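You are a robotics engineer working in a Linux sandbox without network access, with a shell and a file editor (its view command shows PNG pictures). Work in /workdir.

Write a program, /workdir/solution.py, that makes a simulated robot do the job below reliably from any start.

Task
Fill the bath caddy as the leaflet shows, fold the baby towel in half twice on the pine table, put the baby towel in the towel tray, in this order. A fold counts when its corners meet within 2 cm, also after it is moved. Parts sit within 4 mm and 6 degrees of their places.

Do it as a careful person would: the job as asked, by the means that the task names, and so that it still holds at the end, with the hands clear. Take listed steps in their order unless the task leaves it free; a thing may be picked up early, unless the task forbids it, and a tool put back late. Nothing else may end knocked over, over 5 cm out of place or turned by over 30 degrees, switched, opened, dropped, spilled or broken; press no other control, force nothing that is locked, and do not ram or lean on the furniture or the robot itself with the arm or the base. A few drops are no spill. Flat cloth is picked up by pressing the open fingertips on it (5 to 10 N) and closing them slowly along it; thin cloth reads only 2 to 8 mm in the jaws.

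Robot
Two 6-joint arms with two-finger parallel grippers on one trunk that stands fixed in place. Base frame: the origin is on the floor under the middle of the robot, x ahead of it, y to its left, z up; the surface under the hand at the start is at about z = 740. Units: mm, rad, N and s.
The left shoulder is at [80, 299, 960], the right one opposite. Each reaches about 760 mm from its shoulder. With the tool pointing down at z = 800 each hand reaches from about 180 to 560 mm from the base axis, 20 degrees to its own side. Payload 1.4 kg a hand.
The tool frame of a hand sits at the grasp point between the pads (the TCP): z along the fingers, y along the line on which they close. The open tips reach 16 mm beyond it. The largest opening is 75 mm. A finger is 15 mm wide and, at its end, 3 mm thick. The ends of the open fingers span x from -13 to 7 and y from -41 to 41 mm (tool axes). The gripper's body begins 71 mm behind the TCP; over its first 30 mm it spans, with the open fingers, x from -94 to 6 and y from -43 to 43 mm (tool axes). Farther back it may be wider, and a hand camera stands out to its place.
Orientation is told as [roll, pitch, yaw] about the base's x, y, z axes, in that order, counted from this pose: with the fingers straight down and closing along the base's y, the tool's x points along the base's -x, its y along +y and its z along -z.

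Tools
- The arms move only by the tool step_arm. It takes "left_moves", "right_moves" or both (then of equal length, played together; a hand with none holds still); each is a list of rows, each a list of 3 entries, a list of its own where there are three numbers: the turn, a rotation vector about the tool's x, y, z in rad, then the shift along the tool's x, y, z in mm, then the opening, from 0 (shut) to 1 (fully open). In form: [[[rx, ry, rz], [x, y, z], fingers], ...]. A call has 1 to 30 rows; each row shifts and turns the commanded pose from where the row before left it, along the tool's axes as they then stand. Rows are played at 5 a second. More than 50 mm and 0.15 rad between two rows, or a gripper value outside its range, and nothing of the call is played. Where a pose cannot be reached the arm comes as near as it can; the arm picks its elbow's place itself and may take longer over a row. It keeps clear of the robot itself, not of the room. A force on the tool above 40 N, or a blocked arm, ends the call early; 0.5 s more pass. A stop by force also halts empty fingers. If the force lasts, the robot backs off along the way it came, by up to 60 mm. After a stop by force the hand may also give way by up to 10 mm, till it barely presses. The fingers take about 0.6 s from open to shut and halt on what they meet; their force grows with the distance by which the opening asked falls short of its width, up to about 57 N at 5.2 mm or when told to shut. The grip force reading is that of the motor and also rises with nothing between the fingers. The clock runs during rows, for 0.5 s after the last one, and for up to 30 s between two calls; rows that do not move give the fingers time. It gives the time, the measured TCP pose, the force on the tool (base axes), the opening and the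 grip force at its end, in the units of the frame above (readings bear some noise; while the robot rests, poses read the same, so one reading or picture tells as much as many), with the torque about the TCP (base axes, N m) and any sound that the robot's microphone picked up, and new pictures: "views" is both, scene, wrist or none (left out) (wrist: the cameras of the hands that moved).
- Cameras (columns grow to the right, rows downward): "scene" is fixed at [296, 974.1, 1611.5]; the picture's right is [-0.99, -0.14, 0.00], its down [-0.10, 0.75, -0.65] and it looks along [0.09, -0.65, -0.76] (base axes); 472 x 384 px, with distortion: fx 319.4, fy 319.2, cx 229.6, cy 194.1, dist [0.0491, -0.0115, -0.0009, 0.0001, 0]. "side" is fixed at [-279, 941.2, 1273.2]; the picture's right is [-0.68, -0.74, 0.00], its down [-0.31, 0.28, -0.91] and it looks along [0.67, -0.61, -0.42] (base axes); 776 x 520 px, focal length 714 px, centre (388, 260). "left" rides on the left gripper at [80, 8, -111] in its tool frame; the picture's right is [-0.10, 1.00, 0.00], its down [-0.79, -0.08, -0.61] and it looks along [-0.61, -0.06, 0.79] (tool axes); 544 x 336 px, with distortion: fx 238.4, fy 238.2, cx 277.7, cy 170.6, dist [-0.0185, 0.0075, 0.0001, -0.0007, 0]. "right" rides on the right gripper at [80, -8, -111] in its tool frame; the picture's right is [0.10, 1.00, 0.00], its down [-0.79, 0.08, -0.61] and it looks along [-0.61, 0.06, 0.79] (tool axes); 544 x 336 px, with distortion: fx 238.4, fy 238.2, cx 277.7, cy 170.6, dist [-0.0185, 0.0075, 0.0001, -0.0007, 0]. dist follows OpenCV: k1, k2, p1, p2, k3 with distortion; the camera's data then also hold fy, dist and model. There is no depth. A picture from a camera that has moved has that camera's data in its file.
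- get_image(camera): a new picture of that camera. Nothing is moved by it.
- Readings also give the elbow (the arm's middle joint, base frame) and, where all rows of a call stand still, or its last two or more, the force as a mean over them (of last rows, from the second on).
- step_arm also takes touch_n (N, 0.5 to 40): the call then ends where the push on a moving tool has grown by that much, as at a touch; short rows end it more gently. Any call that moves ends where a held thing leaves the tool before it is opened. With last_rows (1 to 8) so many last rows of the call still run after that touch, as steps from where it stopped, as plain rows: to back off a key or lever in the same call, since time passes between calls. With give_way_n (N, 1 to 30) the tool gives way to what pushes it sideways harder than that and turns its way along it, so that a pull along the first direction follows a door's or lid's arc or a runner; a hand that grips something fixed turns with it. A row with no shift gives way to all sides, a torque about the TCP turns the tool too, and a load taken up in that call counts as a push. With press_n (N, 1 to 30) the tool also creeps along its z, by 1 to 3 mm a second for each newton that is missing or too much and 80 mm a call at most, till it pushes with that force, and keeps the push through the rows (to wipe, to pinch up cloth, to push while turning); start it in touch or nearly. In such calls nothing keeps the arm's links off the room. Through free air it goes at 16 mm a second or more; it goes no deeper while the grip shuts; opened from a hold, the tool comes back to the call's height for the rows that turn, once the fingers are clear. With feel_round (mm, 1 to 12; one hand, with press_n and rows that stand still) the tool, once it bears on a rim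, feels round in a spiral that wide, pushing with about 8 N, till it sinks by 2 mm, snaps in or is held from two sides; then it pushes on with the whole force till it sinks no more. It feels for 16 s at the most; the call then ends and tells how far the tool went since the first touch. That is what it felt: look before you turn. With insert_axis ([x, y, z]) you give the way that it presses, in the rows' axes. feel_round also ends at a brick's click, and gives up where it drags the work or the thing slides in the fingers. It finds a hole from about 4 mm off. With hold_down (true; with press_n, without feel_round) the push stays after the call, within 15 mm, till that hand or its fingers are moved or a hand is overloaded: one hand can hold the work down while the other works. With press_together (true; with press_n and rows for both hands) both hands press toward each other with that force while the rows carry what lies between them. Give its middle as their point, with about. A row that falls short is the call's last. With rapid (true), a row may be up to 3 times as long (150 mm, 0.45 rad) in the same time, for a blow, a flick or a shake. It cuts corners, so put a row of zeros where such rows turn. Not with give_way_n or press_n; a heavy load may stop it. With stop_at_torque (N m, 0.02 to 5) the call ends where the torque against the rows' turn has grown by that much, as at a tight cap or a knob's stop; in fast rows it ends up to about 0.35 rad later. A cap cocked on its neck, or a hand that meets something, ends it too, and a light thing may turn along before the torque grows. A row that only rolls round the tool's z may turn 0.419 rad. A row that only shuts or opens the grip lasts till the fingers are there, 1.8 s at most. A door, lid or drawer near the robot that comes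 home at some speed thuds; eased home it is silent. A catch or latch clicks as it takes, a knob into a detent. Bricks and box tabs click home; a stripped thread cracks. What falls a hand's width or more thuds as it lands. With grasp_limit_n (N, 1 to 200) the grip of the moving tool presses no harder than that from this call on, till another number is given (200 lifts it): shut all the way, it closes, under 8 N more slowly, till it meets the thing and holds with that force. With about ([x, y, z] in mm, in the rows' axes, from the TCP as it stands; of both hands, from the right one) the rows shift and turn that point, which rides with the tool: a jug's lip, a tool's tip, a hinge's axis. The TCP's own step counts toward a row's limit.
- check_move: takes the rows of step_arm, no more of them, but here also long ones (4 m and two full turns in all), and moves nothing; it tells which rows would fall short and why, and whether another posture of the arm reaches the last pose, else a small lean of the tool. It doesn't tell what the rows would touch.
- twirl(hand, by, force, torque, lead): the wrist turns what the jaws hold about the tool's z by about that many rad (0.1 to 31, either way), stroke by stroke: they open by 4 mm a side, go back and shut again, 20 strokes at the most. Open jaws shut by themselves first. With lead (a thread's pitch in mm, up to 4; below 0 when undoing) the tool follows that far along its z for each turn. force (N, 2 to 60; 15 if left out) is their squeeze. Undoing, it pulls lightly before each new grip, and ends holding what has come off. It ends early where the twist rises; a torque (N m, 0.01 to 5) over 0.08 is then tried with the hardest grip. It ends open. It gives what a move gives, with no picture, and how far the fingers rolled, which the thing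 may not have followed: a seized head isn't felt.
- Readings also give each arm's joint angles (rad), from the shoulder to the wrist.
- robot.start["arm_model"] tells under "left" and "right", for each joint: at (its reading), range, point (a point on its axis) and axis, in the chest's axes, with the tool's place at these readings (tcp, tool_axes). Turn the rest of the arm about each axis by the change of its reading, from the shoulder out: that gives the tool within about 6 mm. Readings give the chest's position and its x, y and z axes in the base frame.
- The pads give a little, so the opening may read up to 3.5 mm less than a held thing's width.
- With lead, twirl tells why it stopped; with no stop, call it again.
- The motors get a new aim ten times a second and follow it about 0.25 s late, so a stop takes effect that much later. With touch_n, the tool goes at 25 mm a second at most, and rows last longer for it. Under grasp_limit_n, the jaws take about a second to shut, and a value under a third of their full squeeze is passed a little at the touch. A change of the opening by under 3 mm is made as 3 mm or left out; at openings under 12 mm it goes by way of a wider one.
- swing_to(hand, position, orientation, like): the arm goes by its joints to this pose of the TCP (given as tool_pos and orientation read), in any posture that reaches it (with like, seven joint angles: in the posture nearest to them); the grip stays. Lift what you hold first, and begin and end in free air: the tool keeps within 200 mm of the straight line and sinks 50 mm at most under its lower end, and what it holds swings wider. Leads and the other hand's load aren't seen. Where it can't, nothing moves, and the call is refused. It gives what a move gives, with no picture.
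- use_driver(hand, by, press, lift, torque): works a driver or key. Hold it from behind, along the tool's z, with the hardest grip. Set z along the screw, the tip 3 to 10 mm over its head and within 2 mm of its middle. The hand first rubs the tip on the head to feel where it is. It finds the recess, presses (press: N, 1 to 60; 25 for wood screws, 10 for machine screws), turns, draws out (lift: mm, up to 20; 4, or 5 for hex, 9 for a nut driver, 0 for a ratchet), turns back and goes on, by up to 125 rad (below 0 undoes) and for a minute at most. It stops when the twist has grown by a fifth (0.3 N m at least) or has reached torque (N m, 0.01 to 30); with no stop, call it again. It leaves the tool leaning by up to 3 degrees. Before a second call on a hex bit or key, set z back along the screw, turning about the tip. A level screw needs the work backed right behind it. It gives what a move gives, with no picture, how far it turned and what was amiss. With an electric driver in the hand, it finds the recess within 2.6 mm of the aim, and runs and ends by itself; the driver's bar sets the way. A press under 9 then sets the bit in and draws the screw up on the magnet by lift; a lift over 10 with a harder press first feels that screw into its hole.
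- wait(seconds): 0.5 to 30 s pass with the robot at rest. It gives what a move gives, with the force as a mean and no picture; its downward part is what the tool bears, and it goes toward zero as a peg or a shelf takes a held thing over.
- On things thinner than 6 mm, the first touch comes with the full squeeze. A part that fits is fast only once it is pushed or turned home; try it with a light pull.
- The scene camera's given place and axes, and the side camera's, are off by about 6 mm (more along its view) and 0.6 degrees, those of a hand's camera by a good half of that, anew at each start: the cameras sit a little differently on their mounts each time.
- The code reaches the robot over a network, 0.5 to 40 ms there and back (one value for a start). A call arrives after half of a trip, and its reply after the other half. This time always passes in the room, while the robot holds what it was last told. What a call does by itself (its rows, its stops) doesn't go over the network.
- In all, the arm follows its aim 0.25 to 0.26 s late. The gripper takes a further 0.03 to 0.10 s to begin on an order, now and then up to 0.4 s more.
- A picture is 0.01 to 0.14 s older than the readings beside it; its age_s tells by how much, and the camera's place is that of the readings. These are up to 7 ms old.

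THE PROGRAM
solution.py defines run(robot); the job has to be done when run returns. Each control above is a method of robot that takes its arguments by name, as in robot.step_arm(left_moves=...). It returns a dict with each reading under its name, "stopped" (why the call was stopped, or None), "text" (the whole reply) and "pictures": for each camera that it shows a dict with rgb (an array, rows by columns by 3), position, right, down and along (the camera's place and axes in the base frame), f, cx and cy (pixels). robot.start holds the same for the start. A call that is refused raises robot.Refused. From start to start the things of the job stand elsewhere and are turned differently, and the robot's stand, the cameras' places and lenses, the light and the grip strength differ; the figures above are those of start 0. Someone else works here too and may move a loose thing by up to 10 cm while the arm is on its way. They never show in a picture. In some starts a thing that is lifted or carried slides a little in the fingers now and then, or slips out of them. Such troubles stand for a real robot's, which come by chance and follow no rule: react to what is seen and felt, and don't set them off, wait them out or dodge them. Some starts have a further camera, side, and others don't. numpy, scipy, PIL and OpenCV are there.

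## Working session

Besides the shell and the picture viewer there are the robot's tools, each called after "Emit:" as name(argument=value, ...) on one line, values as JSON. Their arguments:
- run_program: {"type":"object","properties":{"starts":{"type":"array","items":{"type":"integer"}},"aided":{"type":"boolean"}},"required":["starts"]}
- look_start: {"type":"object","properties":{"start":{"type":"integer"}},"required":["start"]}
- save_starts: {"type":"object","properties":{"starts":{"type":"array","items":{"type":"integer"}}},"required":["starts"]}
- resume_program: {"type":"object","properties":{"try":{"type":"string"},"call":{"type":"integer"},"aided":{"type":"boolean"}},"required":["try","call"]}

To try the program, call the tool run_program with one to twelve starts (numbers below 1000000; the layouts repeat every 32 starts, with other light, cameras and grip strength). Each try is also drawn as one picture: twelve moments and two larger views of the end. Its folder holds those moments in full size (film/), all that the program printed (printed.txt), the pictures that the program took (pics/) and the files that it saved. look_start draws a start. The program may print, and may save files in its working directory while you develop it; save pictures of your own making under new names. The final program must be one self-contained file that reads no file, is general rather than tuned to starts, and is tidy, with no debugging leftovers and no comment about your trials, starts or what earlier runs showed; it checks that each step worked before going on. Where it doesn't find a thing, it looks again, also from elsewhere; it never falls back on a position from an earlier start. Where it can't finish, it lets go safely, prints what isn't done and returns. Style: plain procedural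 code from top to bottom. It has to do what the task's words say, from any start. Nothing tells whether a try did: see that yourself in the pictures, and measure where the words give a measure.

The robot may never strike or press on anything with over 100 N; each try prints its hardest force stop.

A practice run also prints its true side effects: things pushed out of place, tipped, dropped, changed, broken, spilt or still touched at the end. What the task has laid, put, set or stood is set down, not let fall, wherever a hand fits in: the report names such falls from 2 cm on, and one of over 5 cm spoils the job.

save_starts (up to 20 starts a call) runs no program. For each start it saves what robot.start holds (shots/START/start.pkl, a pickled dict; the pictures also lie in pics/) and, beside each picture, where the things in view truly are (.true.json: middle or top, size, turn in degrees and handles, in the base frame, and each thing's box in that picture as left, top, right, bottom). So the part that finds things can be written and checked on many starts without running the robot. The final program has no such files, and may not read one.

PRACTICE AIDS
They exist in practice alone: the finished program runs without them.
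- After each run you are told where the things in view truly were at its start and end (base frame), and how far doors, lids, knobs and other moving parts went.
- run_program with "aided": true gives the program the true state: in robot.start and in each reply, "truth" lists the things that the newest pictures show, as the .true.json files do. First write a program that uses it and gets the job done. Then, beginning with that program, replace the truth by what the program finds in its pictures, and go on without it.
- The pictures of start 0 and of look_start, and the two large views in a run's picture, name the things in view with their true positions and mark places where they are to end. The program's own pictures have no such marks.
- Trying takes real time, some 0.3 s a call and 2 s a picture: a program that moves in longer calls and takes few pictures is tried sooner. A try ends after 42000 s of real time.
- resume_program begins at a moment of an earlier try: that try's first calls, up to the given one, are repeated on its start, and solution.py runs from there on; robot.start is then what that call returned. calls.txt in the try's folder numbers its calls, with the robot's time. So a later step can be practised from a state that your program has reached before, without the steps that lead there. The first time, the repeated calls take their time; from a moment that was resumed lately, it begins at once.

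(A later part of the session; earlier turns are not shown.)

```bash
cd /workdir && cat src/p6_caddy.py
```

```text
# --------------------------------------------------------- filling the caddy

OVER_ALL = TABLE + 145
SURVEY = [((260, 330, 990), 0, -0.1), ((270, 620, 990), 0.5, 0.1), ((430, 600, 1000), 0.4, 0.4), ((430, 330, 1000), 0, 0.15)]
FURTHER = [((400, 120, 990), -0.2, 0.2), ((230, 170, 1000), -0.3, -0.05), ((330, 480, 990), 1.3, 0.1), ((370, 740, 990), 0.9, 0.65),
           ((540, 450, 990), 0.2, 0.45), ((450, 380, 960), -1.0, 0.1)]


def carried_spheres(arm, thing=None, held=None):
    spheres = hand_spheres(max(arm.grip * 75, arm.width))
    if thing:
        points = placed(thing.points[::len(thing.points) // 70 + 1], held)
        spheres = np.vstack([spheres, np.c_[points, np.ones(len(points))]])
    return spheres


def travel(arm, world, pose, thing=None, held=None):
    """Go over to above a tool pose. Gives the postures that lead down to it."""
    goal = motors_for(arm, *pose)
    if slack(goal) < 0:
        raise Trouble("a pose is out of reach")
    up, over, down = route(arm, obstacles(world, [thing]), carried_spheres(arm, thing, held), goal, TABLE + 60 if thing else OVER_ALL)
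    follow((arm, up + over), rest=2, learn=0.15)
    return down


def levelled(pose):
    return pose[0], rot_z(yaw_of(pose[1]))


def note_pose(world, thing, pose):
    thing.pose = pose
    world.stood.append(pose[0])
    if thing.stand and is_upright(pose) and not in_caddy(world, pose[0]):
        world.stands[thing.name] = (levelled(pose), [thing.stand])


def refit(views, world, thing):
    """Fit a resting thing anew: as it was, where its colours are, and turned. Gives the share of its
    outline that the pictures bear out; inf if too little of it is in sight."""
    p, R = thing.pose
    if is_upright(thing.pose):
        p, R = levelled((np.r_[p[:2], TABLE + (FLOOR if in_caddy(world, p) else thing.foot)], R))
    screens = obstacles(world, [thing])
    fit = fit_resting(views, thing, (p, R), 10, screens, 2)
    spots = np.r_[fit.pose[0][:2], p[2]] + grid(np.zeros(3), 27, 27, 3) @ rot_z(yaw_of(fit.pose[1])).T
    scores, guesses = probe_scores(views, colour_probes(thing), spots, fit.pose[1]), []
    if scores.max() > scores[len(scores) // 2] + 0.04:
        guesses.append((spots[scores.argmax()], R))
    if thing.alike < YAWS and not thing.socket and fit.share < 0.8 and fit.count >= 25:
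        guesses += [(spots[scores.argmax()], rot_z(k * np.pi / 4) @ R) for k in range(1, 8 // thing.alike)]
    if thing.alike == 1 and thing.socket and is_upright(fit.pose):
        guesses.append(turned_round(thing, fit.pose))
    other = max((fit_resting(views, thing, guess, 10, screens, 2) for guess in guesses), key=lambda other: other.support, default=fit)
    fit = other if other.share > fit.share + 0.05 and other.support > fit.support + 3 * (other.share < fit.share + 0.12) else fit
    if fit.count >= 25 and fit.share > 0.45 and np.linalg.norm(fit.pose[0] - p) < 42:
        note_pose(world, thing, fit.pose)
    return fit.mean if fit.count >= 45 or fit.share > 0.45 else np.inf


def see_caddy(view, world, caddy, spread, screens):
    """The caddy's pose as this picture shows it, from a guess; the world's caddy follows it."""
    for doubt in (spread, 8):
        fit, share, count, _ = fit_caddy(view, caddy, [doubt, doubt, doubt / 2 + 1, 8, 8, 4 * doubt], (2 * doubt + 3, 6, 4, 2, 2), screens)
        if share > 0.55 and count > 30 or share > 0.8 and count > 13:
            move_caddy(world, fit)
            return fit
    if share < 0.35 and in_sight(view, project(view, placed(CADDY_EDGES[0], caddy))).sum() > 170:
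        raise Trouble("the caddy is not where it was")
    return caddy


def move_caddy(world, pose):
    level = np.r_[pose[0][:2], TABLE], rot_z(yaw_of(pose[1]))
    for thing in world.things:
        if is_near_place(world, thing):
            thing.pose = compose(level, compose(invert(world.caddy), thing.pose))
    world.caddy = level


def contents(world, held=(), moved=(np.zeros(3), np.eye(3))):
    """The solids of the things, with those in the caddy moved by a pose."""
    found = [*held] + [(compose(moved, thing.pose) if thing.placed else thing.pose, thing.solids) for thing in world.things if thing.pose is not None]
    return gather(found) if found else None


def locate_caddy(views, world):
    """Find the caddy anew if it has been moved."""
    def best_fit(poses):
        screens = [contents(world, [], compose(pose, invert(world.caddy))) for pose in poses]
        return max((fit_caddy(view, pose, [8, 8, 4, 8, 8, 50], (16, 10, 6, 4, 2, 2), screen) for view in views for pose, screen in zip(poses, screens)),
                   key=lambda fit: fit[1] * fit[2])

    fit = best_fit([world.caddy])
    if fit[1] < 0.55 or fit[2] < 70:
        top = [[x, y, 40] for x in range(-128, 129, 16) for y in (13, 67)] + [[x, y, 40] for x in (103, 129) for y in range(-66, 10, 12)]
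        wood = [[x, y, 0] for x in range(-128, 129, 16) for y in (-85, 85)] + [[x, y, 0] for x in (-147, 147) for y in range(-64, 65, 16)]
        probes, spots = [(np.array(top, float), "white"), (np.array(wood, float), "pine")], grid(world.caddy[0], 132, 132, 6)
        scores = [(probe_scores(views, probes, spots, turn), turn) for turn in (world.caddy[1] @ rot_z(yaw) for yaw in np.radians(np.arange(-45, 46, 3)))]
        fit = best_fit([(spots[score.argmax()], turn) for score, turn in sorted(scores, key=lambda item: -item[0].max())[:5]])
    if fit[1] > 0.55 and fit[2] > 70:
        move_caddy(world, fit[0])


def locate(views, world, tipped):
    """Find in the pictures whichever things are not where they were known to be."""
    locate_caddy(views, world)
    for thing in world.things:
        if thing.pose is not None and not thing.placed and refit(views, world, thing) < 0.3:
            thing.pose = None
    for thing in sorted((thing for thing in world.things if thing.pose is None), key=lambda thing: (thing.foot, -thing.solids[0][6])):
        mates = [world.stands[other.name][0][0] for other in world.things if other.name in world.stands and other.mate == thing.mate and other is not thing]
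        hints = [(p - R @ thing.mate, R) for p in mates for R in map(rot_z, np.arange(YAWS) * 2 * np.pi / YAWS)]
        fits = [search_thing(views, thing, np.eye(3), bodies(world), hints)]
        fits += [search_thing(views, thing, tip, bodies(world), []) for tip in thing.fallen if tipped or thing.spurned]
        if any(fits):
            odds = min(0.6 + 0.14 * len(thing.spurned), 1)
            note_pose(world, thing, max(filter(None, fits), key=lambda fit: fit.support * (1 if is_upright(fit.pose) else odds)).pose)


def survey(arm, world):
    """Look over the table, and from further places while a thing is missing."""
    views, world.doubted = [], False
    for places in (SURVEY, FURTHER):
        for point, yaw, lean in places:
            follow((arm, travel(arm, world, lifted(arm, (point, tool_axes(yaw, lean)), 0))), rest=2, learn=0.15)
            views.append(look(arm))
        if world.leaflet is None:
            world.leaflet = find_leaflet(views)[0]
        locate(views, world, places is FURTHER)
        if all(thing.pose is not None for thing in world.things):
            return


def as_planned(arm, world, thing, planned):
    """Look, and tell whether the thing and its neighbours are where the plan took them to be.
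    What is in the caddy is half hidden, and goes by where the caddy is seen."""
    view = look(arm)
    if is_near_place(world, thing):
        see_caddy(view, world, world.caddy, 4, contents(world))
    for other in [other for other in world.things if other.pose is not None and not is_near_place(world, other)]:
        near = other.alarms < 2 and np.linalg.norm(other.pose[0] - planned[0]) < 220
        if (near or other is thing) and refit([view], world, other) < (0.25 if other is thing else 0.1):
            other.pose, other.alarms, world.doubted = None, other.alarms + 1, True
            return False
    return np.linalg.norm(thing.pose[0] - planned[0]) < 28 and np.linalg.norm(rot_vector(planned[1].T @ thing.pose[1])) < 0.7


def back_out(arm, distance=APPROACH):
    p, R = tool_pose(arm)
    follow((arm, line(arm, (p, R), (p - distance * R[:, 2], R), 18)), learn=0.15)


def holds(arm):
    return arm.grip == 0 and arm.width > 0.4


def pick_up(arm, world, thing, grasp):
    """Grip a thing. Gives its pose in the tool's frame, or None if things were not as planned."""
    planned, opening = thing.pose, min(grasp.width + 2 * grip_gap(world, thing), 75)
    arm.grip = opening / 75
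    p, R = compose(planned, grasp.tool)
    down = travel(arm, world, (p - APPROACH * R[:, 2], R))
    if len(down) > 1 and not as_planned(arm, world, thing, planned):
        return None
    follow((arm, down), rest=2)
    for back in (30, 0):
        if not as_planned(arm, world, thing, planned):
            back_out(arm, APPROACH - 30 if back == 0 else 1)
            return None
        p, R = compose(thing.pose, grasp.tool)
        move(arm, p - back * R[:, 2], R, -14 * R[:, 2], within=3.0 if back else 1.8, step=15)
    set_fingers(arm, 0, grasp_limit_n=thing.squeeze)
    if not holds(arm) or not -7 < arm.width - grasp.width < 5:
        set_fingers(arm, max(opening, min(arm.width + 6, 75)))
        back_out(arm)
        thing.pose = None
        thing.spurned.append(grasp.key)
        return None
    return see_gripped(look(arm), world, thing, grasp)


def jaws_frame(view, grasp):
    """The point between the jaws at which a thing is held, with y along the closing line and z upward."""
    return placed(placed(grasp.point, invert(grasp.tool)), view.tool), axes_about(view.tool[1][:, 1], UP)


def hand_freedom(view, pose, grasp, shifts, turns):
    """How a held thing's pose may be wrong: across the jaws, between them and away from the camera,
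    and turned about the gripped point sideways, about the closing line and about the upright."""
    point, axes = jaws_frame(view, grasp)
    return np.hstack([freedom(pose, shifts, [], (point, axes_about(axes[:, 1], pose[0] - view.p))), freedom(pose, [], turns, (point, axes))])


def see_gripped(view, world, thing, grasp):
    """The pose in the tool's frame of a thing that the jaws have just shut on."""
    closing = view.tool[1][:, 1]
    pose = thing.pose[0] - closing * ((placed(grasp.point, thing.pose) - view.tool[0]) @ closing), thing.pose[1]
    ways = hand_freedom(view, pose, grasp, [1.5, 0.8, 0.5], thing.sway)
    fit, share, _ = fit_outline([view], thing.parts, pose, ways, obstacles(world, [thing]), (8, 5, 3, 2, 2), sheen=0.5)
    return compose(invert(view.tool), fit if share > 0.4 else pose)


def axes_about(y, z):
    """Axes with this y, and their z as near as can be to the given one."""
    x = unit(np.cross(y, z))
    return np.column_stack([x, y, np.cross(x, y)])


def see_in_hand(view, world, thing, grasp, gripped):
    """The held thing's pose in the tool's frame, from a picture, and whether it has slid since it was gripped.
    Its distance from the camera shows least well, and is changed only by a slide."""
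    (p, R), screens, slides = compose(view.tool, gripped), obstacles(world, [thing]), []
    ways = hand_freedom(view, (p, R), grasp, [1.0, 0.8, 1.0], np.multiply(thing.sway, (1, 1.5, 0.4)))
    firm, share, _ = fit_outline([view], thing.parts, (p, R), ways, screens, (5, 3, 2, 2), sheen=0.5)
    for drop in range(-10, 31 if share < 0.78 else -10, 10):
        ways = freedom((p - drop * UP, R), [1.0, 0.8, 6], np.maximum(thing.sway, (0, 70, 0)), jaws_frame(view, grasp))
        fit = fit_outline([view], thing.parts, (p - drop * UP, R), ways, screens, (12, 8, 5, 3, 2, 2), sheen=0.5)
        slides.append((fit[1] * min(fit[2] / 30, 1) - 0.002 * abs(drop), fit[0]))
    worth, slid = max(slides, key=lambda slide: slide[0], default=(0, None))
    if worth > max(share + 0.11, 0.45):
        return compose(invert(view.tool), slid), True
    return compose(invert(view.tool), firm) if share > 0.35 else gripped, False


def likeliest_error(ray, misses, rim):
    """The error of a held thing's measured foot that is most worth allowing for, when the foot met the rim
    at these measured offsets from its place. It is largest along the camera's ray."""
    draws = np.random.default_rng(0).standard_t(4, (1200, 4))
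    errors = 0.8 * draws[:, :3] + 2.5 * draws[:, 3:] * ray
    weights = np.ones(len(errors))
    for offset in misses:
        weights *= 1 - 0.85 * ramp(-np.linalg.norm((offset + errors)[:, :2], axis=1), -1.6, 1.8)
    if misses:
        weights *= 0.02 + np.exp(-((np.clip(np.median(misses, 0)[2] - rim + 0.7, -6, 6) + errors[:, 2]) / 3) ** 2)
    near = np.exp(-((errors[:, None, :2] - errors[:, :2]) ** 2).sum(2) / 3) * weights
    best = near.sum(1).argmax()
    return np.r_[errors[best, :2], np.average(errors[:, 2], weights=near[best])] if misses else np.zeros(3)


def let_go(arm, world, thing, grasp):
    """Open as far as the neighbours allow, and back out."""
    solids = obstacles(world, [thing])
    gap = next((gap for gap in (8, 6, 4, 3) if clearance(arm_spheres(arm, arm.q, hand_spheres(grasp.width + 2 * gap)), solids) > 2), RELEASE_GAP)
    set_fingers(arm, min(grasp.width + 2 * gap, 75), rows=2)
    back_out(arm)


def put_down(arm, world, thing, plan, hold):
    """Carry the held thing to the plan's goal and set it down there. Where it meets a rim it is lifted,
    and tried where the touches so far leave the most hope. What has no hole to guide it is measured before it is let go."""
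    inside, caddy, error, misses = compose(invert(world.caddy), plan.goal), world.caddy, np.zeros(3), []
    tight = thing.socket and (plan.final or thing.stand is not None and is_upright(plan.goal))
    rim = thing.rim if plan.final else thing.stand[6] if tight else 0
    hover = max(rim, 34) + 5 if tight else 50 + FLOOR - placed(thing.points, inside)[:, 2].min() if plan.final else 10

    def tool_at(height):
        p, R = compose(caddy, inside) if plan.final else plan.goal
        return compose((p + height * UP - error, R), invert(hold.seen))

    def measure(spread):
        nonlocal caddy
        view = look(arm)
        if not holds(arm):
            raise Trouble("it slipped out of the fingers")
        hold.seen, slid = see_in_hand(view, world, thing, plan.grasp, hold.gripped)
        if slid:
            hold.gripped = hold.seen
            misses.clear()
        if plan.final:
            caddy = see_caddy(view, world, caddy, spread, contents(world, [(compose(view.tool, hold.seen), thing.solids)]))
        return unit(compose(view.tool, hold.seen)[0] - view.p)

    measure(3)
    down = travel(arm, world, tool_at(56), thing, hold.seen)
    if len(down) > 1:
        measure(5)
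    follow((arm, down), rest=2)
    ray = measure(4)
    for attempt in range(14 if tight else 6):
        error = likeliest_error(ray, misses, rim)
        for again in range(3):
            move(arm, *tool_at(hover), 12 * UP, within=1.0 if tight else 1.6, step=15, about=hold.seen[0])
            if tight and attempt == again == 0:
                measure(2)
            if np.linalg.norm(miss(arm, *tool_at(hover), hold.seen[0])[:2]) < (1.1 if tight else 2):
                break
        offset = hover * UP + sink(arm, *tool_at(hover), hold.seen[0], hover + (1 if thing.socket else 3))
        if tight and 8 <= offset[2] < rim - 5:
            offset += sink(arm, *tool_pose(arm), hold.seen[0], offset[2] - 2)
        landed = there = offset[2] < 8 or tight and sum(way[2] < rim - 9 for way in [offset, *misses]) > 1 and offset[2] < rim - 9
        if landed and plan.final and not tight:
            error, misses[:] = np.zeros(3), []
            measure(2)
            there = np.linalg.norm(miss(arm, *tool_at(0), hold.seen[0])[:2]) < 2.2 + 0.25 * attempt
        if there:
            thing.pose = compose(tool_pose(arm), hold.seen)
            return let_go(arm, world, thing, plan.grasp)
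        follow((arm, line(arm, tool_pose(arm), tool_at(hover + 6), 9, hold.seen[0])), learn=0)
        if not landed:
            misses.append(offset - error)
            ray = measure(2)
    raise Trouble("it did not go into its place")


def look_at_caddy(arm, world, postures):
    """Pictures from some postures (None: from here), with their poses set right by what they show of the caddy."""
    views, fits = [], []
    for q in postures:
        if q is not None:
            follow((arm, travel(arm, world, forward(arm, q + arm.offsets))), rest=2)
        views.append(look(arm))
        fits.append(see_caddy(views[-1], world, world.caddy, 4, contents(world)))
    for view, fit in zip(views, fits):
        view.p, view.R = compose(compose(world.caddy, invert(fit)), (view.p, view.R))
    return views


def sits_right(views, world, thing, leeway):
    """Measure a thing at its place in the caddy, and tell whether it sits within a share of what is allowed;
    None if too little of it is in sight."""
    place = place_of(world.caddy, thing)
    start = place[0], rot_z(yaw_of(thing.pose[1]))
    middle = (thing.points.max(0) + thing.points.min(0)) / 2 * UP
    tilt = 80 if thing.socket and len(views) > 1 else 25
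    ways = freedom(start, [3, 3, 1.2] if thing.socket else [5, 5, 1.2], [tilt, tilt, 100], (place[0] + 20 * UP, np.eye(3)))
    pose, share, count = fit_outline(views, thing.parts, start, ways, obstacles(world, [thing]))
    if count < 25:
        return None
    thing.pose = pose if share > 0.33 else None
    off = 0 if thing.socket else np.linalg.norm((placed(middle, pose) - place[0])[:2])
    lean = 1.15 * np.linalg.norm(pose[1][:2, 2]) if thing.name == "thermometer" and len(views) > 1 else 0
    return share > 0.33 and max(off / 4, np.degrees(max(abs(turn_off(thing, pose, place)), lean)) / 6) < leeway


def overlooks(arm, world, thing):
    """Postures, one from each side, in which the hand's camera has the steepest and freest view of a thing's place."""
    place, solids, best = place_of(world.caddy, thing), obstacles(world, [thing]), {}
    points = placed(thing.points[::len(thing.points) // 40 + 1], place)
    for yaw, lean, aside in product(np.arange(-1.8, 1.9, 0.4), np.arange(0, 1, 0.1), (-0.6, -0.3, 0, 0.3, 0.6)):
        R = rot_z(heading(arm, place[0])) @ rot_y(-lean) @ tool_axes(yaw)
        ray = R @ unit(np.array([-0.25, aside, 0.95]))
        eye = points.mean(0) - 290 * ray
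        p = eye - R @ arm.mount[0]
        q = motors_for(arm, p, R)
        if slack(q) > 0.05 and elbow_bend(arm, q) > 0.8 and p[2] > OVER_ALL + 20:
            best[yaw > 0] = min(best.get(yaw > 0, (9, q)), (ray[2] + screened(eye, points, solids).mean(), q), key=lambda item: item[0])
    return [q for _, q in best.values()]


def is_in_place(arm, world, thing, leeway):
    """Check a thing that has just been put in; one that no hole guides, from above."""
    postures = [] if thing.socket else overlooks(arm, world, thing)
    return sits_right(look_at_caddy(arm, world, postures or [None]), world, thing, leeway) in (True, None)


def lift(arm, height):
    p, R = tool_pose(arm)
    follow((arm, line(arm, (p, R), (p + height * UP, R), 12)))


def set_right(arm, world, thing, plan, held):
    """Bring the held thing, a little lifted, to its place close by, or give it the plan's direction where it stands."""
    start, (p, R) = tool_pose(arm), compose(tool_pose(arm), held)
    if plan.final:
        place = place_of(world.caddy, thing)
        goal = np.r_[place[0][:2], p[2]], rot_z(yaw_of(R) - turn_off(thing, (p, R), place))
    else:
        goal = p, plan.goal[1]
    p, R = compose(goal, invert(held))
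    stops = [start, (start[0] + 8 * UP, start[1]), (p + 8 * UP, R)] + [(p, R)] * thing.socket
    follow((arm, [q for a, b in zip(stops, stops[1:]) for q in line(arm, a, b, 15, held[0])]), learn=0)
    aim = p + 7 * UP
    for attempt in range(0 if thing.socket else 3):
        move(arm, aim, R, 12 * UP, within=1.2, step=15, about=held[0])
        error = (aim + sink(arm, aim, R, held[0], 7) - p) * [1, 1, 0]
        if np.linalg.norm(error) < 1.3:
            break
        aim = aim - 0.7 * error
    thing.pose = compose(tool_pose(arm), held)
    let_go(arm, world, thing, plan.grasp)


def transfer(arm, world, thing, plan):
    """Carry out one plan; a thing that can't be set down there is put back. Tells whether it could be gripped."""
    near = np.linalg.norm((plan.goal[0] - thing.pose[0])[:2]) < (8 if thing.socket else 15) and is_upright(thing.pose)
    held = pick_up(arm, world, thing, plan.grasp)
    if held is None:
        return False
    if near:
        set_right(arm, world, thing, plan, held)
        return True
    hold, back = Record(gripped=held, seen=held), Record(grasp=plan.grasp, goal=levelled(compose(tool_pose(arm), held)), final=False)
    was_upright, thing.pose, thing.placed = is_upright(thing.pose), None, False
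    try:
        lift(arm, 45)
        put_down(arm, world, thing, plan, hold)
    except Trouble:
        if holds(arm) and was_upright:
            put_down(arm, world, thing, back, hold)
        raise
    return True


def recover(arm, world):
    """Lower whatever is still held till it rests, let go and get clear."""
    p, R = tool_pose(arm)
    try:
        if holds(arm):
            sink(arm, p, R, np.zeros(3), min(p[2] - TABLE - 15, 90))
    except Trouble as trouble:
        print("While letting go: %s" % trouble)
    try:
        set_fingers(arm, min(arm.width + 6, 75), rows=2)
        back_out(arm, 40)
    except Trouble as trouble:
        print("While getting clear: %s" % trouble)
    world.doubted = True


def fill_in(arm, world, thing):
    """Bring one thing to its place in the caddy. One that is nearly there and can't be set better is left as it lies;
    another that can't be gripped may have been seen wrongly, and is looked for anew."""
    doubts = 0
    for attempt in range(9):
        if thing.pose is None or world.doubted:
            survey(arm, world)
        if thing.pose is None:
            raise Trouble("the " + thing.name + " was not found")
        moved, plan = next_move(arm, world, thing)
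        if np.isinf(plan.cost):
            if doubts == 2 or is_near_place(world, thing):
                break
            thing.pose, doubts = None, doubts + 1
            continue
        try:
            if transfer(arm, world, moved, plan) and plan.final:
                thing.placed = is_in_place(arm, world, thing, min(0.68 + 0.04 * attempt, 0.85))
        except Trouble as trouble:
            print("While moving the %s: %s" % (moved.name, trouble))
            moved.spurned.append(plan.grasp.key)
            recover(arm, world)
        if thing.placed:
            return
    if not is_near_place(world, thing):
        raise Trouble("the " + thing.name + " could not be brought to its place")
    thing.placed = thing.askew = True


def fill_caddy(arm, world):
    """Put all things into the caddy, look it over, and set right what doesn't sit right."""
    for attempt in range(4):
        for thing in world.things:
            if not thing.placed:
                fill_in(arm, world, thing)
        views = look_at_caddy(arm, world, calibration_postures(arm, world.caddy, 4))
        for thing in world.things:
            right = sits_right(views, world, thing, 0.92) in (True, None)
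            thing.askew = not right and is_near_place(world, thing) and (thing.askew or attempt == 3)
            thing.placed = right or thing.askew
        if all(thing.placed for thing in world.things):
            return
    raise Trouble("not all things are in the caddy")
```

```bash
cd /workdir/tmp && grep -n "" ../runs/138_start393/log.txt | sed -n '/PLAN 202/,/PLAN 265/p' | cut -c1-220; sed -n '212,226p' ../runs/138_start393/calls.txt; ls ../runs/138_start393/pics | tail -32 | tr '\n' ' '; grep -h "RECOVER" ../runs/13[0-8]*/log.txt | cut -c1-230
```

```text
47:PLAN 202 soap final c2 (0, 0) l0.0 [276.5 317.9 740.3]
48:  refit 205 soap 0.73 s0.78 n60 e-0,-1,1 y-0 t0/0
49:  refit 208 soap 0.87 s0.87 n76 e-2,-2,2 y1 t0/0
50:  refit 211 soap 0.92 s0.92 n88 e-1,-2,1 y-1 t0/0
51: picked 215 True w 35.7 ['s0.96 n53'] [-0.3 -0.5 -0.2]
52:  hand 218 ['s0.98 n62'] e-2,-2,1 y-0 t0/0 d [-0.   0.2  0. ] [-3.2  2.4 -3. ] w 35.7
53:  caddy cs1.00 n123 (array([-2.9, -1.1, -0.4]), array([ 2. ,  8.3, -1.6]))
54:REGAIN 219 left stopped in row 27 (left hand): the held thing left the tool; the commanded pose is now the measured one [ -44.3   93.4 -116.3   56.3   16.3  209. ]
55:REGAIN 220 right stopped in row 27 (left hand): the held thing left the tool; the commanded pose is now the measured one [-12.4 -22.9 -23.1  21.4 -14.2 -20.6]
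56:RECOVER 221 soap stopped in row 27 (left hand): the held thing left the tool; the commanded pose is now the [429.6 299.2 853.4] [([430.0, 296.0, 772.0], 90, -13.0)]
57:survey 265 [('soap', 'e152,-166,-21 y-74 t0/90'), ('cream', 'e-1,0,0 t1/0'), ('duck', 'e-4,-3,1 y2 t0/0'), ('bath ', 'e1,-0,2 t0/0'), ('shamp', 'e2,1,1 t0/0'), ('body ', 'e3,1,2 t0/0'), ('massa', 'e-2,-2,0 t1/0'), ('h
58:PLAN 265 soap final c10 (0, 12) l0.7 [582.  130.  739.9]
212 335.3 s step_arm
213 337.2 s step_arm
214 338.3 s wait
215 338.3 s get_image
216 340.2 s step_arm
217 341.2 s wait
218 341.2 s get_image
219 347.8 s step_arm
220 348.5 s swing_to
221 349.3 s swing_to
222 349.3 s get_image
223 350.6 s step_arm
224 352.0 s step_arm
225 355.3 s step_arm
226 356.4 s step_arm
302_left.json 302_left.png 303_scene.json 303_scene.png 306_left.json 306_left.png 309_left.json 309_left.png 312_left.json 312_left.png 319_left.json 319_left.png 323_left.json 323_left.png 327_left.json 327_left.png 331_left.json 331_left.png 336_left.json 336_left.png 340_left.json 340_left.png 344_left.json 344_left.png 348_left.json 348_left.png 353_left.json 353_left.png 357_left.json 357_left.png 358_scene.json 358_scene.png RECOVER 430 duck stopped in row 7 (left hand): the held thing left the tool; the commanded pose is now the  [336.3 359.5 843.9] [([357.0, 412.0, 757.0], 96, 101.0)]
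RECOVER 1085 duck stopped in row 4 (left hand): the held thing left the tool; the commanded pose is now the  [445.3 273.2 799.9] [([449.0, 261.0, 763.0], 97, -28.0)]
RECOVER 1146 duck stopped in row 2 (left hand): the held thing left the tool; the commanded pose is now the  [442.  273.6 795.3] [([451.0, 260.0, 761.0], 96, -16.0)]
RECOVER 897 hairbrush it did not go into its place [226.6 310.2 909.1] [([208.0, 297.0, 805.0], 0, -76.0)]
RECOVER 230 shampoo bottle the hand did not get to its goal [448.7 695.5 859.1] [([453.0, 694.0, 800.0], 2, 79.0)]
RECOVER 168 cream jar dropped [309.8 471.6 852. ] [([303.0, 502.0, 763.0], 88, -148.0)]
RECOVER 291 duck dropped [300.1 374.3 833.8] [([235.0, 459.0, 755.0], 105, -137.0)]
RECOVER 330 bath foam bottle dropped [518.4 552.8 865.4] [([461.0, 515.0, 759.0], 91, -44.0)]
RECOVER 463 massage oil bottle dropped [326.2 692.6 851.9] [([341.0, 696.0, 789.0], 0, 145.0)]
RECOVER 542 hairbrush dropped [295.1 226.9 922.8] [([414.0, 237.0, 771.0], 105, -168.0)]
RECOVER 580 thermometer dropped [338.9 192.1 879. ] [([342.0, 210.0, 797.0], 3, -119.0)]
RECOVER 175 cream jar dropped [297.6 347.  852. ] [([266.0, 331.0, 763.0], 0, 42.0)]
RECOVER 268 duck dropped [307.1 443.4 829.9] [([-131.0, 331.0, 17.0], 96, -167.0)]
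RECOVER 330 bath foam bottle dropped [583.2 586.3 848.9] [([575.0, 597.0, 804.0], 6, 163.0)]
RECOVER 441 massage oil bottle dropped [498.8 593.2 854. ] [([431.0, 565.0, 755.0], 90, 118.0)]
RECOVER 543 hairbrush dropped [248.7 253.1 922. ] [([128.0, 407.0, 10.0], 90, 118.0)]
RECOVER 605 thermometer dropped [308.  219.3 880.1] [([277.0, 200.0, 747.0], 90, 75.0)]
RECOVER 200 cream jar dropped [345.9 314.9 853.5] [([374.0, 342.0, 763.0], 0, 127.0)]
RECOVER 236 cream jar stopped in row 5 (left hand): the held thing left the tool; the commanded pose is now the  [375.6 341.7 827.1] [([396.0, 337.0, 763.0], 0, 123.0)]
RECOVER 448 duck dropped [602.  641.5 860.9] [([559.0, 701.0, 755.0], 105, -40.0)]
RECOVER 485 bath foam bottle dropped [332.7 728.1 868.8] [([373.0, 769.0, 759.0], 91, 117.0)]
RECOVER 522 massage oil bottle dropped [502.1 676.6 850.3] [([501.0, 700.0, 789.0], 0, 65.0)]
RECOVER 604 hairbrush dropped [316.7 235.8 921.8] [([342.0, 305.0, 748.0], 87, 17.0)]
RECOVER 666 thermometer dropped [354.9 231.4 880.2] [([378.0, 234.0, 797.0], 7, -61.0)]
RECOVER 193 cream jar dropped [203.6 377.  830.1] [([225.0, 385.0, 763.0], 0, -109.0)]
RECOVER 284 duck dropped [587.  273.2 826.9] [([623.0, 237.0, 757.0], 96, 117.0)]
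RECOVER 320 bath foam bottle dropped [284.1 716.4 871.9] [([268.0, 722.0, 804.0], 4, -13.0)]
RECOVER 401 massage oil bottle dropped [521.6 634.  855.4] [([425.0, 696.0, 755.0], 90, -67.0)]
RECOVER 485 hairbrush dropped [224.1 253.  922.6] [([311.0, 269.0, 766.0], 69, -87.0)]
RECOVER 523 thermometer dropped [258.7 199.4 880.4] [([277.0, 220.0, 797.0], 8, -128.0)]
RECOVER 452 body milk bottle stopped in row 6 (left hand): the held thing left the tool; the commanded pose is now the  [649.6 572.3 888.4] [([707.0, 600.0, 794.0], 0, -8.0)]
RECOVER 194 soap it slipped out of the fingers [392.8 515.6 806.5] [([393.0, 520.0, 752.0], 0, 119.0)]
RECOVER 286 cream jar stopped in row 5 (left hand): the held thing left the tool; the commanded pose is now the  [255.9 329.2 828. ] [([272.0, 327.0, 763.0], 0, -101.0)]
RECOVER 240 soap it slipped out of the fingers [533.1 630.  812.5] [([532.0, 638.0, 752.0], 0, 146.0)]
RECOVER 544 bath foam bottle it did not go into its place [657.2 443.  812.4] [([676.0, 445.0, 804.0], 6, -100.0)]
RECOVER 649 shampoo bottle stopped in row 6 (left hand): the held thing left the tool; the commanded pose is now the  [624.  547.1 910.2] [([690.0, 542.0, 799.0], 0, 18.0)]
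RECOVER 322 soap the hand did not get to its goal [489.  502.9 784.6] [([483.0, 505.0, 759.0], 5, -92.0)]
RECOVER 493 bath foam bottle a pose is out of reach [700.3 532.3 814.9] [([723.0, 521.0, 802.0], 0, 11.0)]
RECOVER 605 body milk bottle stopped in row 5 (left hand): the held thing left the tool; the commanded pose is now the  [317.5 314.6 905.4] [([343.0, 356.0, 794.0], 0, 159.0)]
RECOVER 617 massage oil bottle stopped in row 7 (left hand): the held thing left the tool; the commanded pose is now the  [522.2 227.8 885.7] [([533.0, 157.0, 756.0], 89, -138.0)]
RECOVER 221 soap stopped in row 27 (left hand): the held thing left the tool; the commanded pose is now the [429.6 299.2 853.4] [([430.0, 296.0, 772.0], 90, -13.0)]
RECOVER 466 shampoo bottle stopped in row 5 (left hand): the held thing left the tool; the commanded pose is now the  [310.1 369.5 925.6] [([339.0, 399.0, 799.0], 0, 143.0)]
```

```bash
cd /workdir && cat src/p1_arm.py | sed -n '120,359p'; cat dev/tail_drop.py; cat tmp/ed.py
```

```text
    return min((q - JOINT_LOW).min(), (JOINT_HIGH - q).min(), (q[2] - 0.42) / 2)


def elbow_bend(arm, q):
    """The elbow's angle, less what a forward shift of the shoulder takes of it. Under about 1, the tool strays from its readings."""
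    return 0.24 + np.arccos(min(np.cos(q[2] - 0.24) + max(arm.shift[0], 0) / 129, 1))


def reaches(arm, p, R, margin=0.04):
    return slack(motors_for(arm, p, R)) > margin


# -------------------------------------------------------------------- motion
# A joint sticks until its command leads it by a certain angle. That lead is added
# to the commands, and trimmed from the readings wherever the arm stops in free air.

GEAR_PLAY = np.array([0.35, 0.06, 0.025, 0.06, 0.1, 0.12])
PLAY_ENDS = np.array([0.008, 0.04, 0.03, 0.03, 0.03, 0.03])
RUN_IN = np.array([[0.006, 0.008, 0.012, 0.012, 0.008, 0.01], [0.006, 0.026, 0.012, 0.012, 0.008, 0.01]])
STIFFNESS = np.array([80, 80, 80, 10, 10, 10]) * 1000.0
ROW_UNITS = np.repeat([np.radians(0.01), 0.1], 3)


def read_pose(reply, hand):
    R = Rotation.from_euler("xyz", reply[hand + "_orientation"]).as_matrix() @ DOWNWARD
    return np.array(reply[hand + "_tool_pos"], float), R


def take_readings(arm, reply):
    q = inverse(as_drawn(arm), *read_pose(reply, arm.hand))
    arm.q = arm.q if q is None else q
    arm.width = reply[arm.hand + "_gripper_width"]


def new_arm(robot, hand):
    arm = Record(robot=robot, hand=hand, side=1 if hand == "left" else -1, grip=1.0, q=None,
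                 offsets=np.zeros(6), shift=np.zeros(3), tilt=np.eye(3), trim=np.zeros((2, 6)), remainder=np.zeros(6))
    take_readings(arm, robot.start)
    arm.command = arm.q.copy()
    p, R = read_pose(robot.start, hand)
    view = view_of(robot.start["pictures"][hand])
    arm.mount = arm.given_mount = (R.T @ (view.p - p), R.T @ view.R)
    return arm


def new_arms(robot):
    both = [new_arm(robot, "left"), new_arm(robot, "right")]
    for arm in both:
        arm.both = both
    return both


def gear_angles(arm):
    """The motor angles less the play that the motors' pull takes up."""
    return arm.q - GEAR_PLAY * np.clip(arm.command - arm.q, -PLAY_ENDS, PLAY_ENDS)


def tool_pose(arm):
    return forward(arm, gear_angles(arm) + arm.offsets)


def leads(arm, q):
    """The leads at which the joints begin to turn backward (row 0) and forward (row 1)."""
    reach = np.linalg.norm((chain(arm, q)[2][4] - shoulder(arm))[:2])
    band = np.array([6.5, 6 + 0.048 * reach, 16.5, 18, 16, 13]) * 1e-3
    middle = np.array([0, -4, 0, -1, 0, 0]) * 1e-3
    return np.array([middle - band, middle + band]) + arm.trim


def row_between(arm, a, b, grip):
    """The row from one joint command to another; what its rounding loses is carried over."""
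    (pa, Ra), (pb, Rb) = forward(arm, a), forward(arm, b)
    wanted = np.r_[rot_vector(Ra.T @ Rb), Ra.T @ (pb - pa)] + arm.remainder
    row = np.round(wanted / ROW_UNITS) * ROW_UNITS
    arm.remainder = wanted - row
    return [row[:3].tolist(), row[3:].tolist(), float(grip)]


def row_size(arm, a, b):
    """The way between two joint commands, as a share of the longest row."""
    (pa, Ra), (pb, Rb) = forward(arm, a), forward(arm, b)
    return max(np.linalg.norm(pb - pa) / 45, np.linalg.norm(rot_vector(Ra.T @ Rb)) / 0.135)


def regain_command(arm, reply):
    """Where either arm was stopped, or this one fell short, its command is unknown: set it to the pose that the arm has."""
    take_readings(arm, reply)
    arm.command, arm.remainder = arm.q.copy(), np.zeros(6)
    try:
        take_readings(arm, arm.robot.swing_to(hand=arm.hand, position=reply[arm.hand + "_tool_pos"], like=reply[arm.hand + "_joint angles"],
                                              orientation=reply[arm.hand + "_orientation"]))
    except arm.robot.Refused:
        pass


def play(tracks, **options):
    """Send joint commands. A track is (arm, commands, openings); all are equally long."""
    arms = [track[0] for track in tracks]
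    rows, sent = [], [[arm.command for arm in arms]]
    for k in range(len(tracks[0][1])):
        starts, goals = sent[-1], [np.clip(track[1][k], JOINT_LOW + 0.002, JOINT_HIGH - 0.002) for track in tracks]
        parts = 1
        while any(row_size(arm, a + (b - a) * n / parts, a + (b - a) * (n + 1) / parts) > 1
                  for arm, a, b in zip(arms, starts, goals) for n in range(parts)):
            parts += 1
        for n in range(parts):
            sent.append([a + (b - a) * (n + 1) / parts for a, b in zip(starts, goals)])
            rows.append([row_between(arm, a, b, track[2][k]) for arm, a, b, track in zip(arms, sent[-2], sent[-1], tracks)])
    for first in range(0, len(rows), 30):
        last = min(first + 30, len(rows))
        moves = {arm.hand + "_moves": [row[i] for row in rows[first:last]] for i, arm in enumerate(arms)}
        try:
            reply = arms[0].robot.step_arm(**moves, **options)
        except arms[0].robot.Refused as refusal:
            raise Trouble("a move was refused: %s" % refusal)
        for i, arm in enumerate(arms):
            take_readings(arm, reply)
            arm.command, arm.grip = sent[last][i], rows[last - 1][i][2]
        if reply["stopped"]:
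            for arm in arms[0].both:
                regain_command(arm, reply)
            raise Trouble(str(reply["stopped"]))
    return reply


def with_leads(arm, postures):
    """Commands that make the joints follow a list of postures, and each joint's last run in one direction."""
    lead, at, run, commands = arm.command - arm.q, arm.q.copy(), np.zeros(6), []
    for q in postures:
        step = np.where(np.abs(q - at) > 0.0012, q - at, 0)
        backward, onward = leads(arm, q)
        lead = np.where(step > 0, onward, np.where(step < 0, backward, lead))
        run = np.where(run * step < 0, step, run + step)
        at = at + step
        commands.append(at + lead)
    return commands, run


def follow(*tracks, rest=1, learn=0.15, settle=0, **options):
    """Run (arm, postures) tracks together and come to rest; learn is 0 where the tool may touch something.
    Settling rows hardly move, and even out the scatter of the last step."""
    plans = [(arm, *with_leads(arm, postures)) for arm, postures in tracks]
    ends = [0.0005 * (k % 2) for k in range(1, settle + 1)] + [0] * rest
    reply = play([(arm, commands + [commands[-1] + end * np.sign(run) for end in ends], [arm.grip] * (len(commands) + len(ends)))
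                  for arm, commands, run in plans], **options)
    for (arm, postures), (_, _, run) in zip(tracks, plans):
        for j in np.flatnonzero(np.abs(run) > 0.003):
            arm.trim[int(run[j] > 0), j] += learn * np.clip(postures[-1][j] - arm.q[j], -0.02, 0.02)
        arm.trim = arm.trim.clip(-0.03, 0.03)
        if learn and np.abs(postures[-1] - arm.q).max() > 0.05:
            regain_command(arm, reply)
            arm.trim[:] = 0
    return reply


def line(arm, start, end, step, about=np.zeros(3), count=None):
    """Postures on the straight way between two tool poses; about is the tool's point that goes straight."""
    (pa, Ra), (pb, Rb) = start, end
    a, b = pa + Ra @ about, np.asarray(pb, float) + Rb @ about
    turn = rot_vector(Ra.T @ Rb)
    count = count or int(max(np.linalg.norm(b - a) / step, np.linalg.norm(turn) / (step * 0.004))) + 1
    postures = []
    for k in range(1, count + 1):
        R = Ra @ rot(turn * k / count)
        postures.append(motors_for(arm, a + (b - a) * k / count - R @ about, R))
    if min(slack(q) for q in postures) < -0.03:
        raise Trouble("a pose is out of reach")
    return postures


def run_in(arm, p, R, back, rows=4):
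    """Postures that come to a pose from p + back so that every joint ends turning one known way."""
    goal, start = motors_for(arm, p, R), motors_for(arm, p + back, R)
    if goal is None or start is None:
        raise Trouble("a pose is out of reach")
    way = np.where(goal - start < -0.002, -1, 1)
    span = way * np.maximum(np.abs(goal - start), np.where(way > 0, RUN_IN[1], RUN_IN[0]))
    return [goal - span * k / rows for k in (rows, *range(rows, -1, -1))]


def move(arm, p, R, back=None, within=2.0, tries=4, step=30.0, about=np.zeros(3)):
    """Go straight to a pose. With back, arrive from that offset, again and again till the tool's
    point about is within so many mm. Gives the error left."""
    p = np.asarray(p, float)
    if back is None:
        follow((arm, line(arm, tool_pose(arm), (p, R), step, about)))
    for attempt in range(0 if back is None else tries):
        way = line(arm, tool_pose(arm), (p + back, R), step, about)[:-1]
        follow((arm, way + run_in(arm, p, R, back)), learn=0.6 / (1 + 0.4 * attempt), settle=4)
        error = miss(arm, p, R, about)
        if np.linalg.norm(error - 0.6 * back * (error @ back) / (back @ back)) < within:
            break
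        if attempt and np.linalg.norm(error) > 9:
            raise Trouble("the hand did not get to its goal")
    return miss(arm, p, R, about)


def miss(arm, p, R, about=np.zeros(3)):
    """The way from where the tool's point about is to where a pose puts it."""
    at, axes = tool_pose(arm)
    return p - at + (R - axes) @ about


def sink(arm, p, R, about, depth):
    """From a pose that was reached from above, go on down step by step till the tool bears on something.
    Gives the way from that pose to where the tool's point about met it, or to the end."""
    before = motors_for(arm, p, R)
    lead, ways = arm.command - before, [-miss(arm, p, R, about)]
    drops = np.unique(np.minimum(np.cumsum([0, 3, 3, 3, 3] + [4] * 20), depth))
    for k in range(1, len(drops)):
        q = line(arm, (p, R), (p - drops[k] * UP, R), 0, count=1)[0]
        play([(arm, [q + lead + end * np.sign(q - before) for end in (0, 0.0005, 0, 0)], [arm.grip] * 4)])
        ways.append(-miss(arm, p, R, about))
        if k > 2 and ways[k - 2][2] - ways[k][2] < 0.45 * (drops[k] - drops[k - 2]):
            return np.r_[ways[k - 1][:2], ways[k][2]]
        before = q
    return ways[-1]


def give(arm, force):
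    """How far beyond the tool its aim has to lie, for it to push with a force."""
    p, _, points, axes = chain(arm, arm.q + arm.offsets)
    levers = np.cross(axes, p - points)
    return (levers @ force / STIFFNESS) @ levers


def joint_line(start, goal, step=0.09):
    count = int(np.abs(goal - start).max() / step) + 1
    return [start + (goal - start) * (k + 1) / count for k in range(count)]


def swing(arm, goal):
    """Go by the joints to a posture."""
    follow((arm, joint_line(arm.q, goal)), rest=3, learn=0.15)


def set_fingers(arm, opening, rows=1, **options):
    """Go to an opening in mm, evenly over so many rows."""
    grips = np.linspace(min(arm.grip, max(arm.width, opening) / 75), opening / 75, rows + 1)[1:].clip(0, 1)
    return play([(arm, [arm.command] * (rows + 1), [*grips, grips[-1]])], **options)

def _begin(world): G.robot.arms=world.arms;G.robot.extra=world
spy('calibrate_arms',None,_begin)
G.dropped=set();_lift=lift
def lift(arm,h):
    _lift(arm,h);t=G.thing
    if t.name in G.dropped or 'divider' in t.name or t.name not in DROP: return
    G.dropped.add(t.name);p,R=tool_pose(arm);rng=np.random.default_rng(int(abs(p[0])*1000))
    for k in range(40):
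        d=rot_z(rng.uniform(0,6.3))[:,0];Q=rot((.7 if t.name in('duck','cream jar') else .35)*np.cross(UP,d))@R;q=p+(10 if 'bottle' in t.name else 25)*UP+20*d*(t.foot>0)
        if reaches(arm,q,Q,.05) and clearance(arm_spheres(arm,motors_for(arm,q,Q),hand_spheres(75)),obstacles(G.robot.extra,[t]))>5:
            follow((arm,line(arm,(p,R),(q,Q),15)));break
    set_fingers(arm,min(arm.width+14,75));arm.robot.wait(seconds=3)
    raise Trouble('dropped')
DROP=['duck','cream jar','bath foam bottle','massage oil bottle','hairbrush','thermometer']
def run(robot):
    robot=G.robot=Counted(robot);robot.cap=2500
    world = Record(arms=new_arms(robot), things=leaflet_parts(), caddy=None, leaflet=None, tray=None, stands={}, stood=[], doubted=True, folds=0, eased=False)
    try:
        calibrate_arms(world);survey(world.arms[0],world)
        for t in world.things:
            if t.name in DROP or 'divider' in t.name:
                try: fill_in(world.arms[0],world,t)
                except Trouble as e: P('FAILED',t.name,e);t.placed=True
                G.truth=G.robot.get_image(camera='scene').get('truth',[]);P('END',t.name,t.placed,t.askew,in_caddy_true(t))
    except Exception: P(traceback.format_exc()[-600:])
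    except Cap: P('Error: CAP')
def print(*a,**k):
    if k: __import__('builtins').print(*a,**k)

import re
def sub(f,a,b,n=1):
    f='/workdir/src/'+f+'.py' if '/' not in f else f
    s=open(f).read();assert s.count(a)>=1,(f,a);open(f,'w').write(s.replace(a,b) if n==0 else s.replace(a,b,n))
def subdef(f,name,new):
    f='/workdir/src/'+f+'.py' if '/' not in f else f
    s=open(f).read();a=s.index('def %s('%name);m=re.search(r'\n\n\n',s[a:]);b=a+m.start() if m else len(s.rstrip('\n'))
    open(f,'w').write(s[:a]+new.strip('\n')+s[b:] if new.strip() else s[:a]+s[b:].lstrip('\n'))
```

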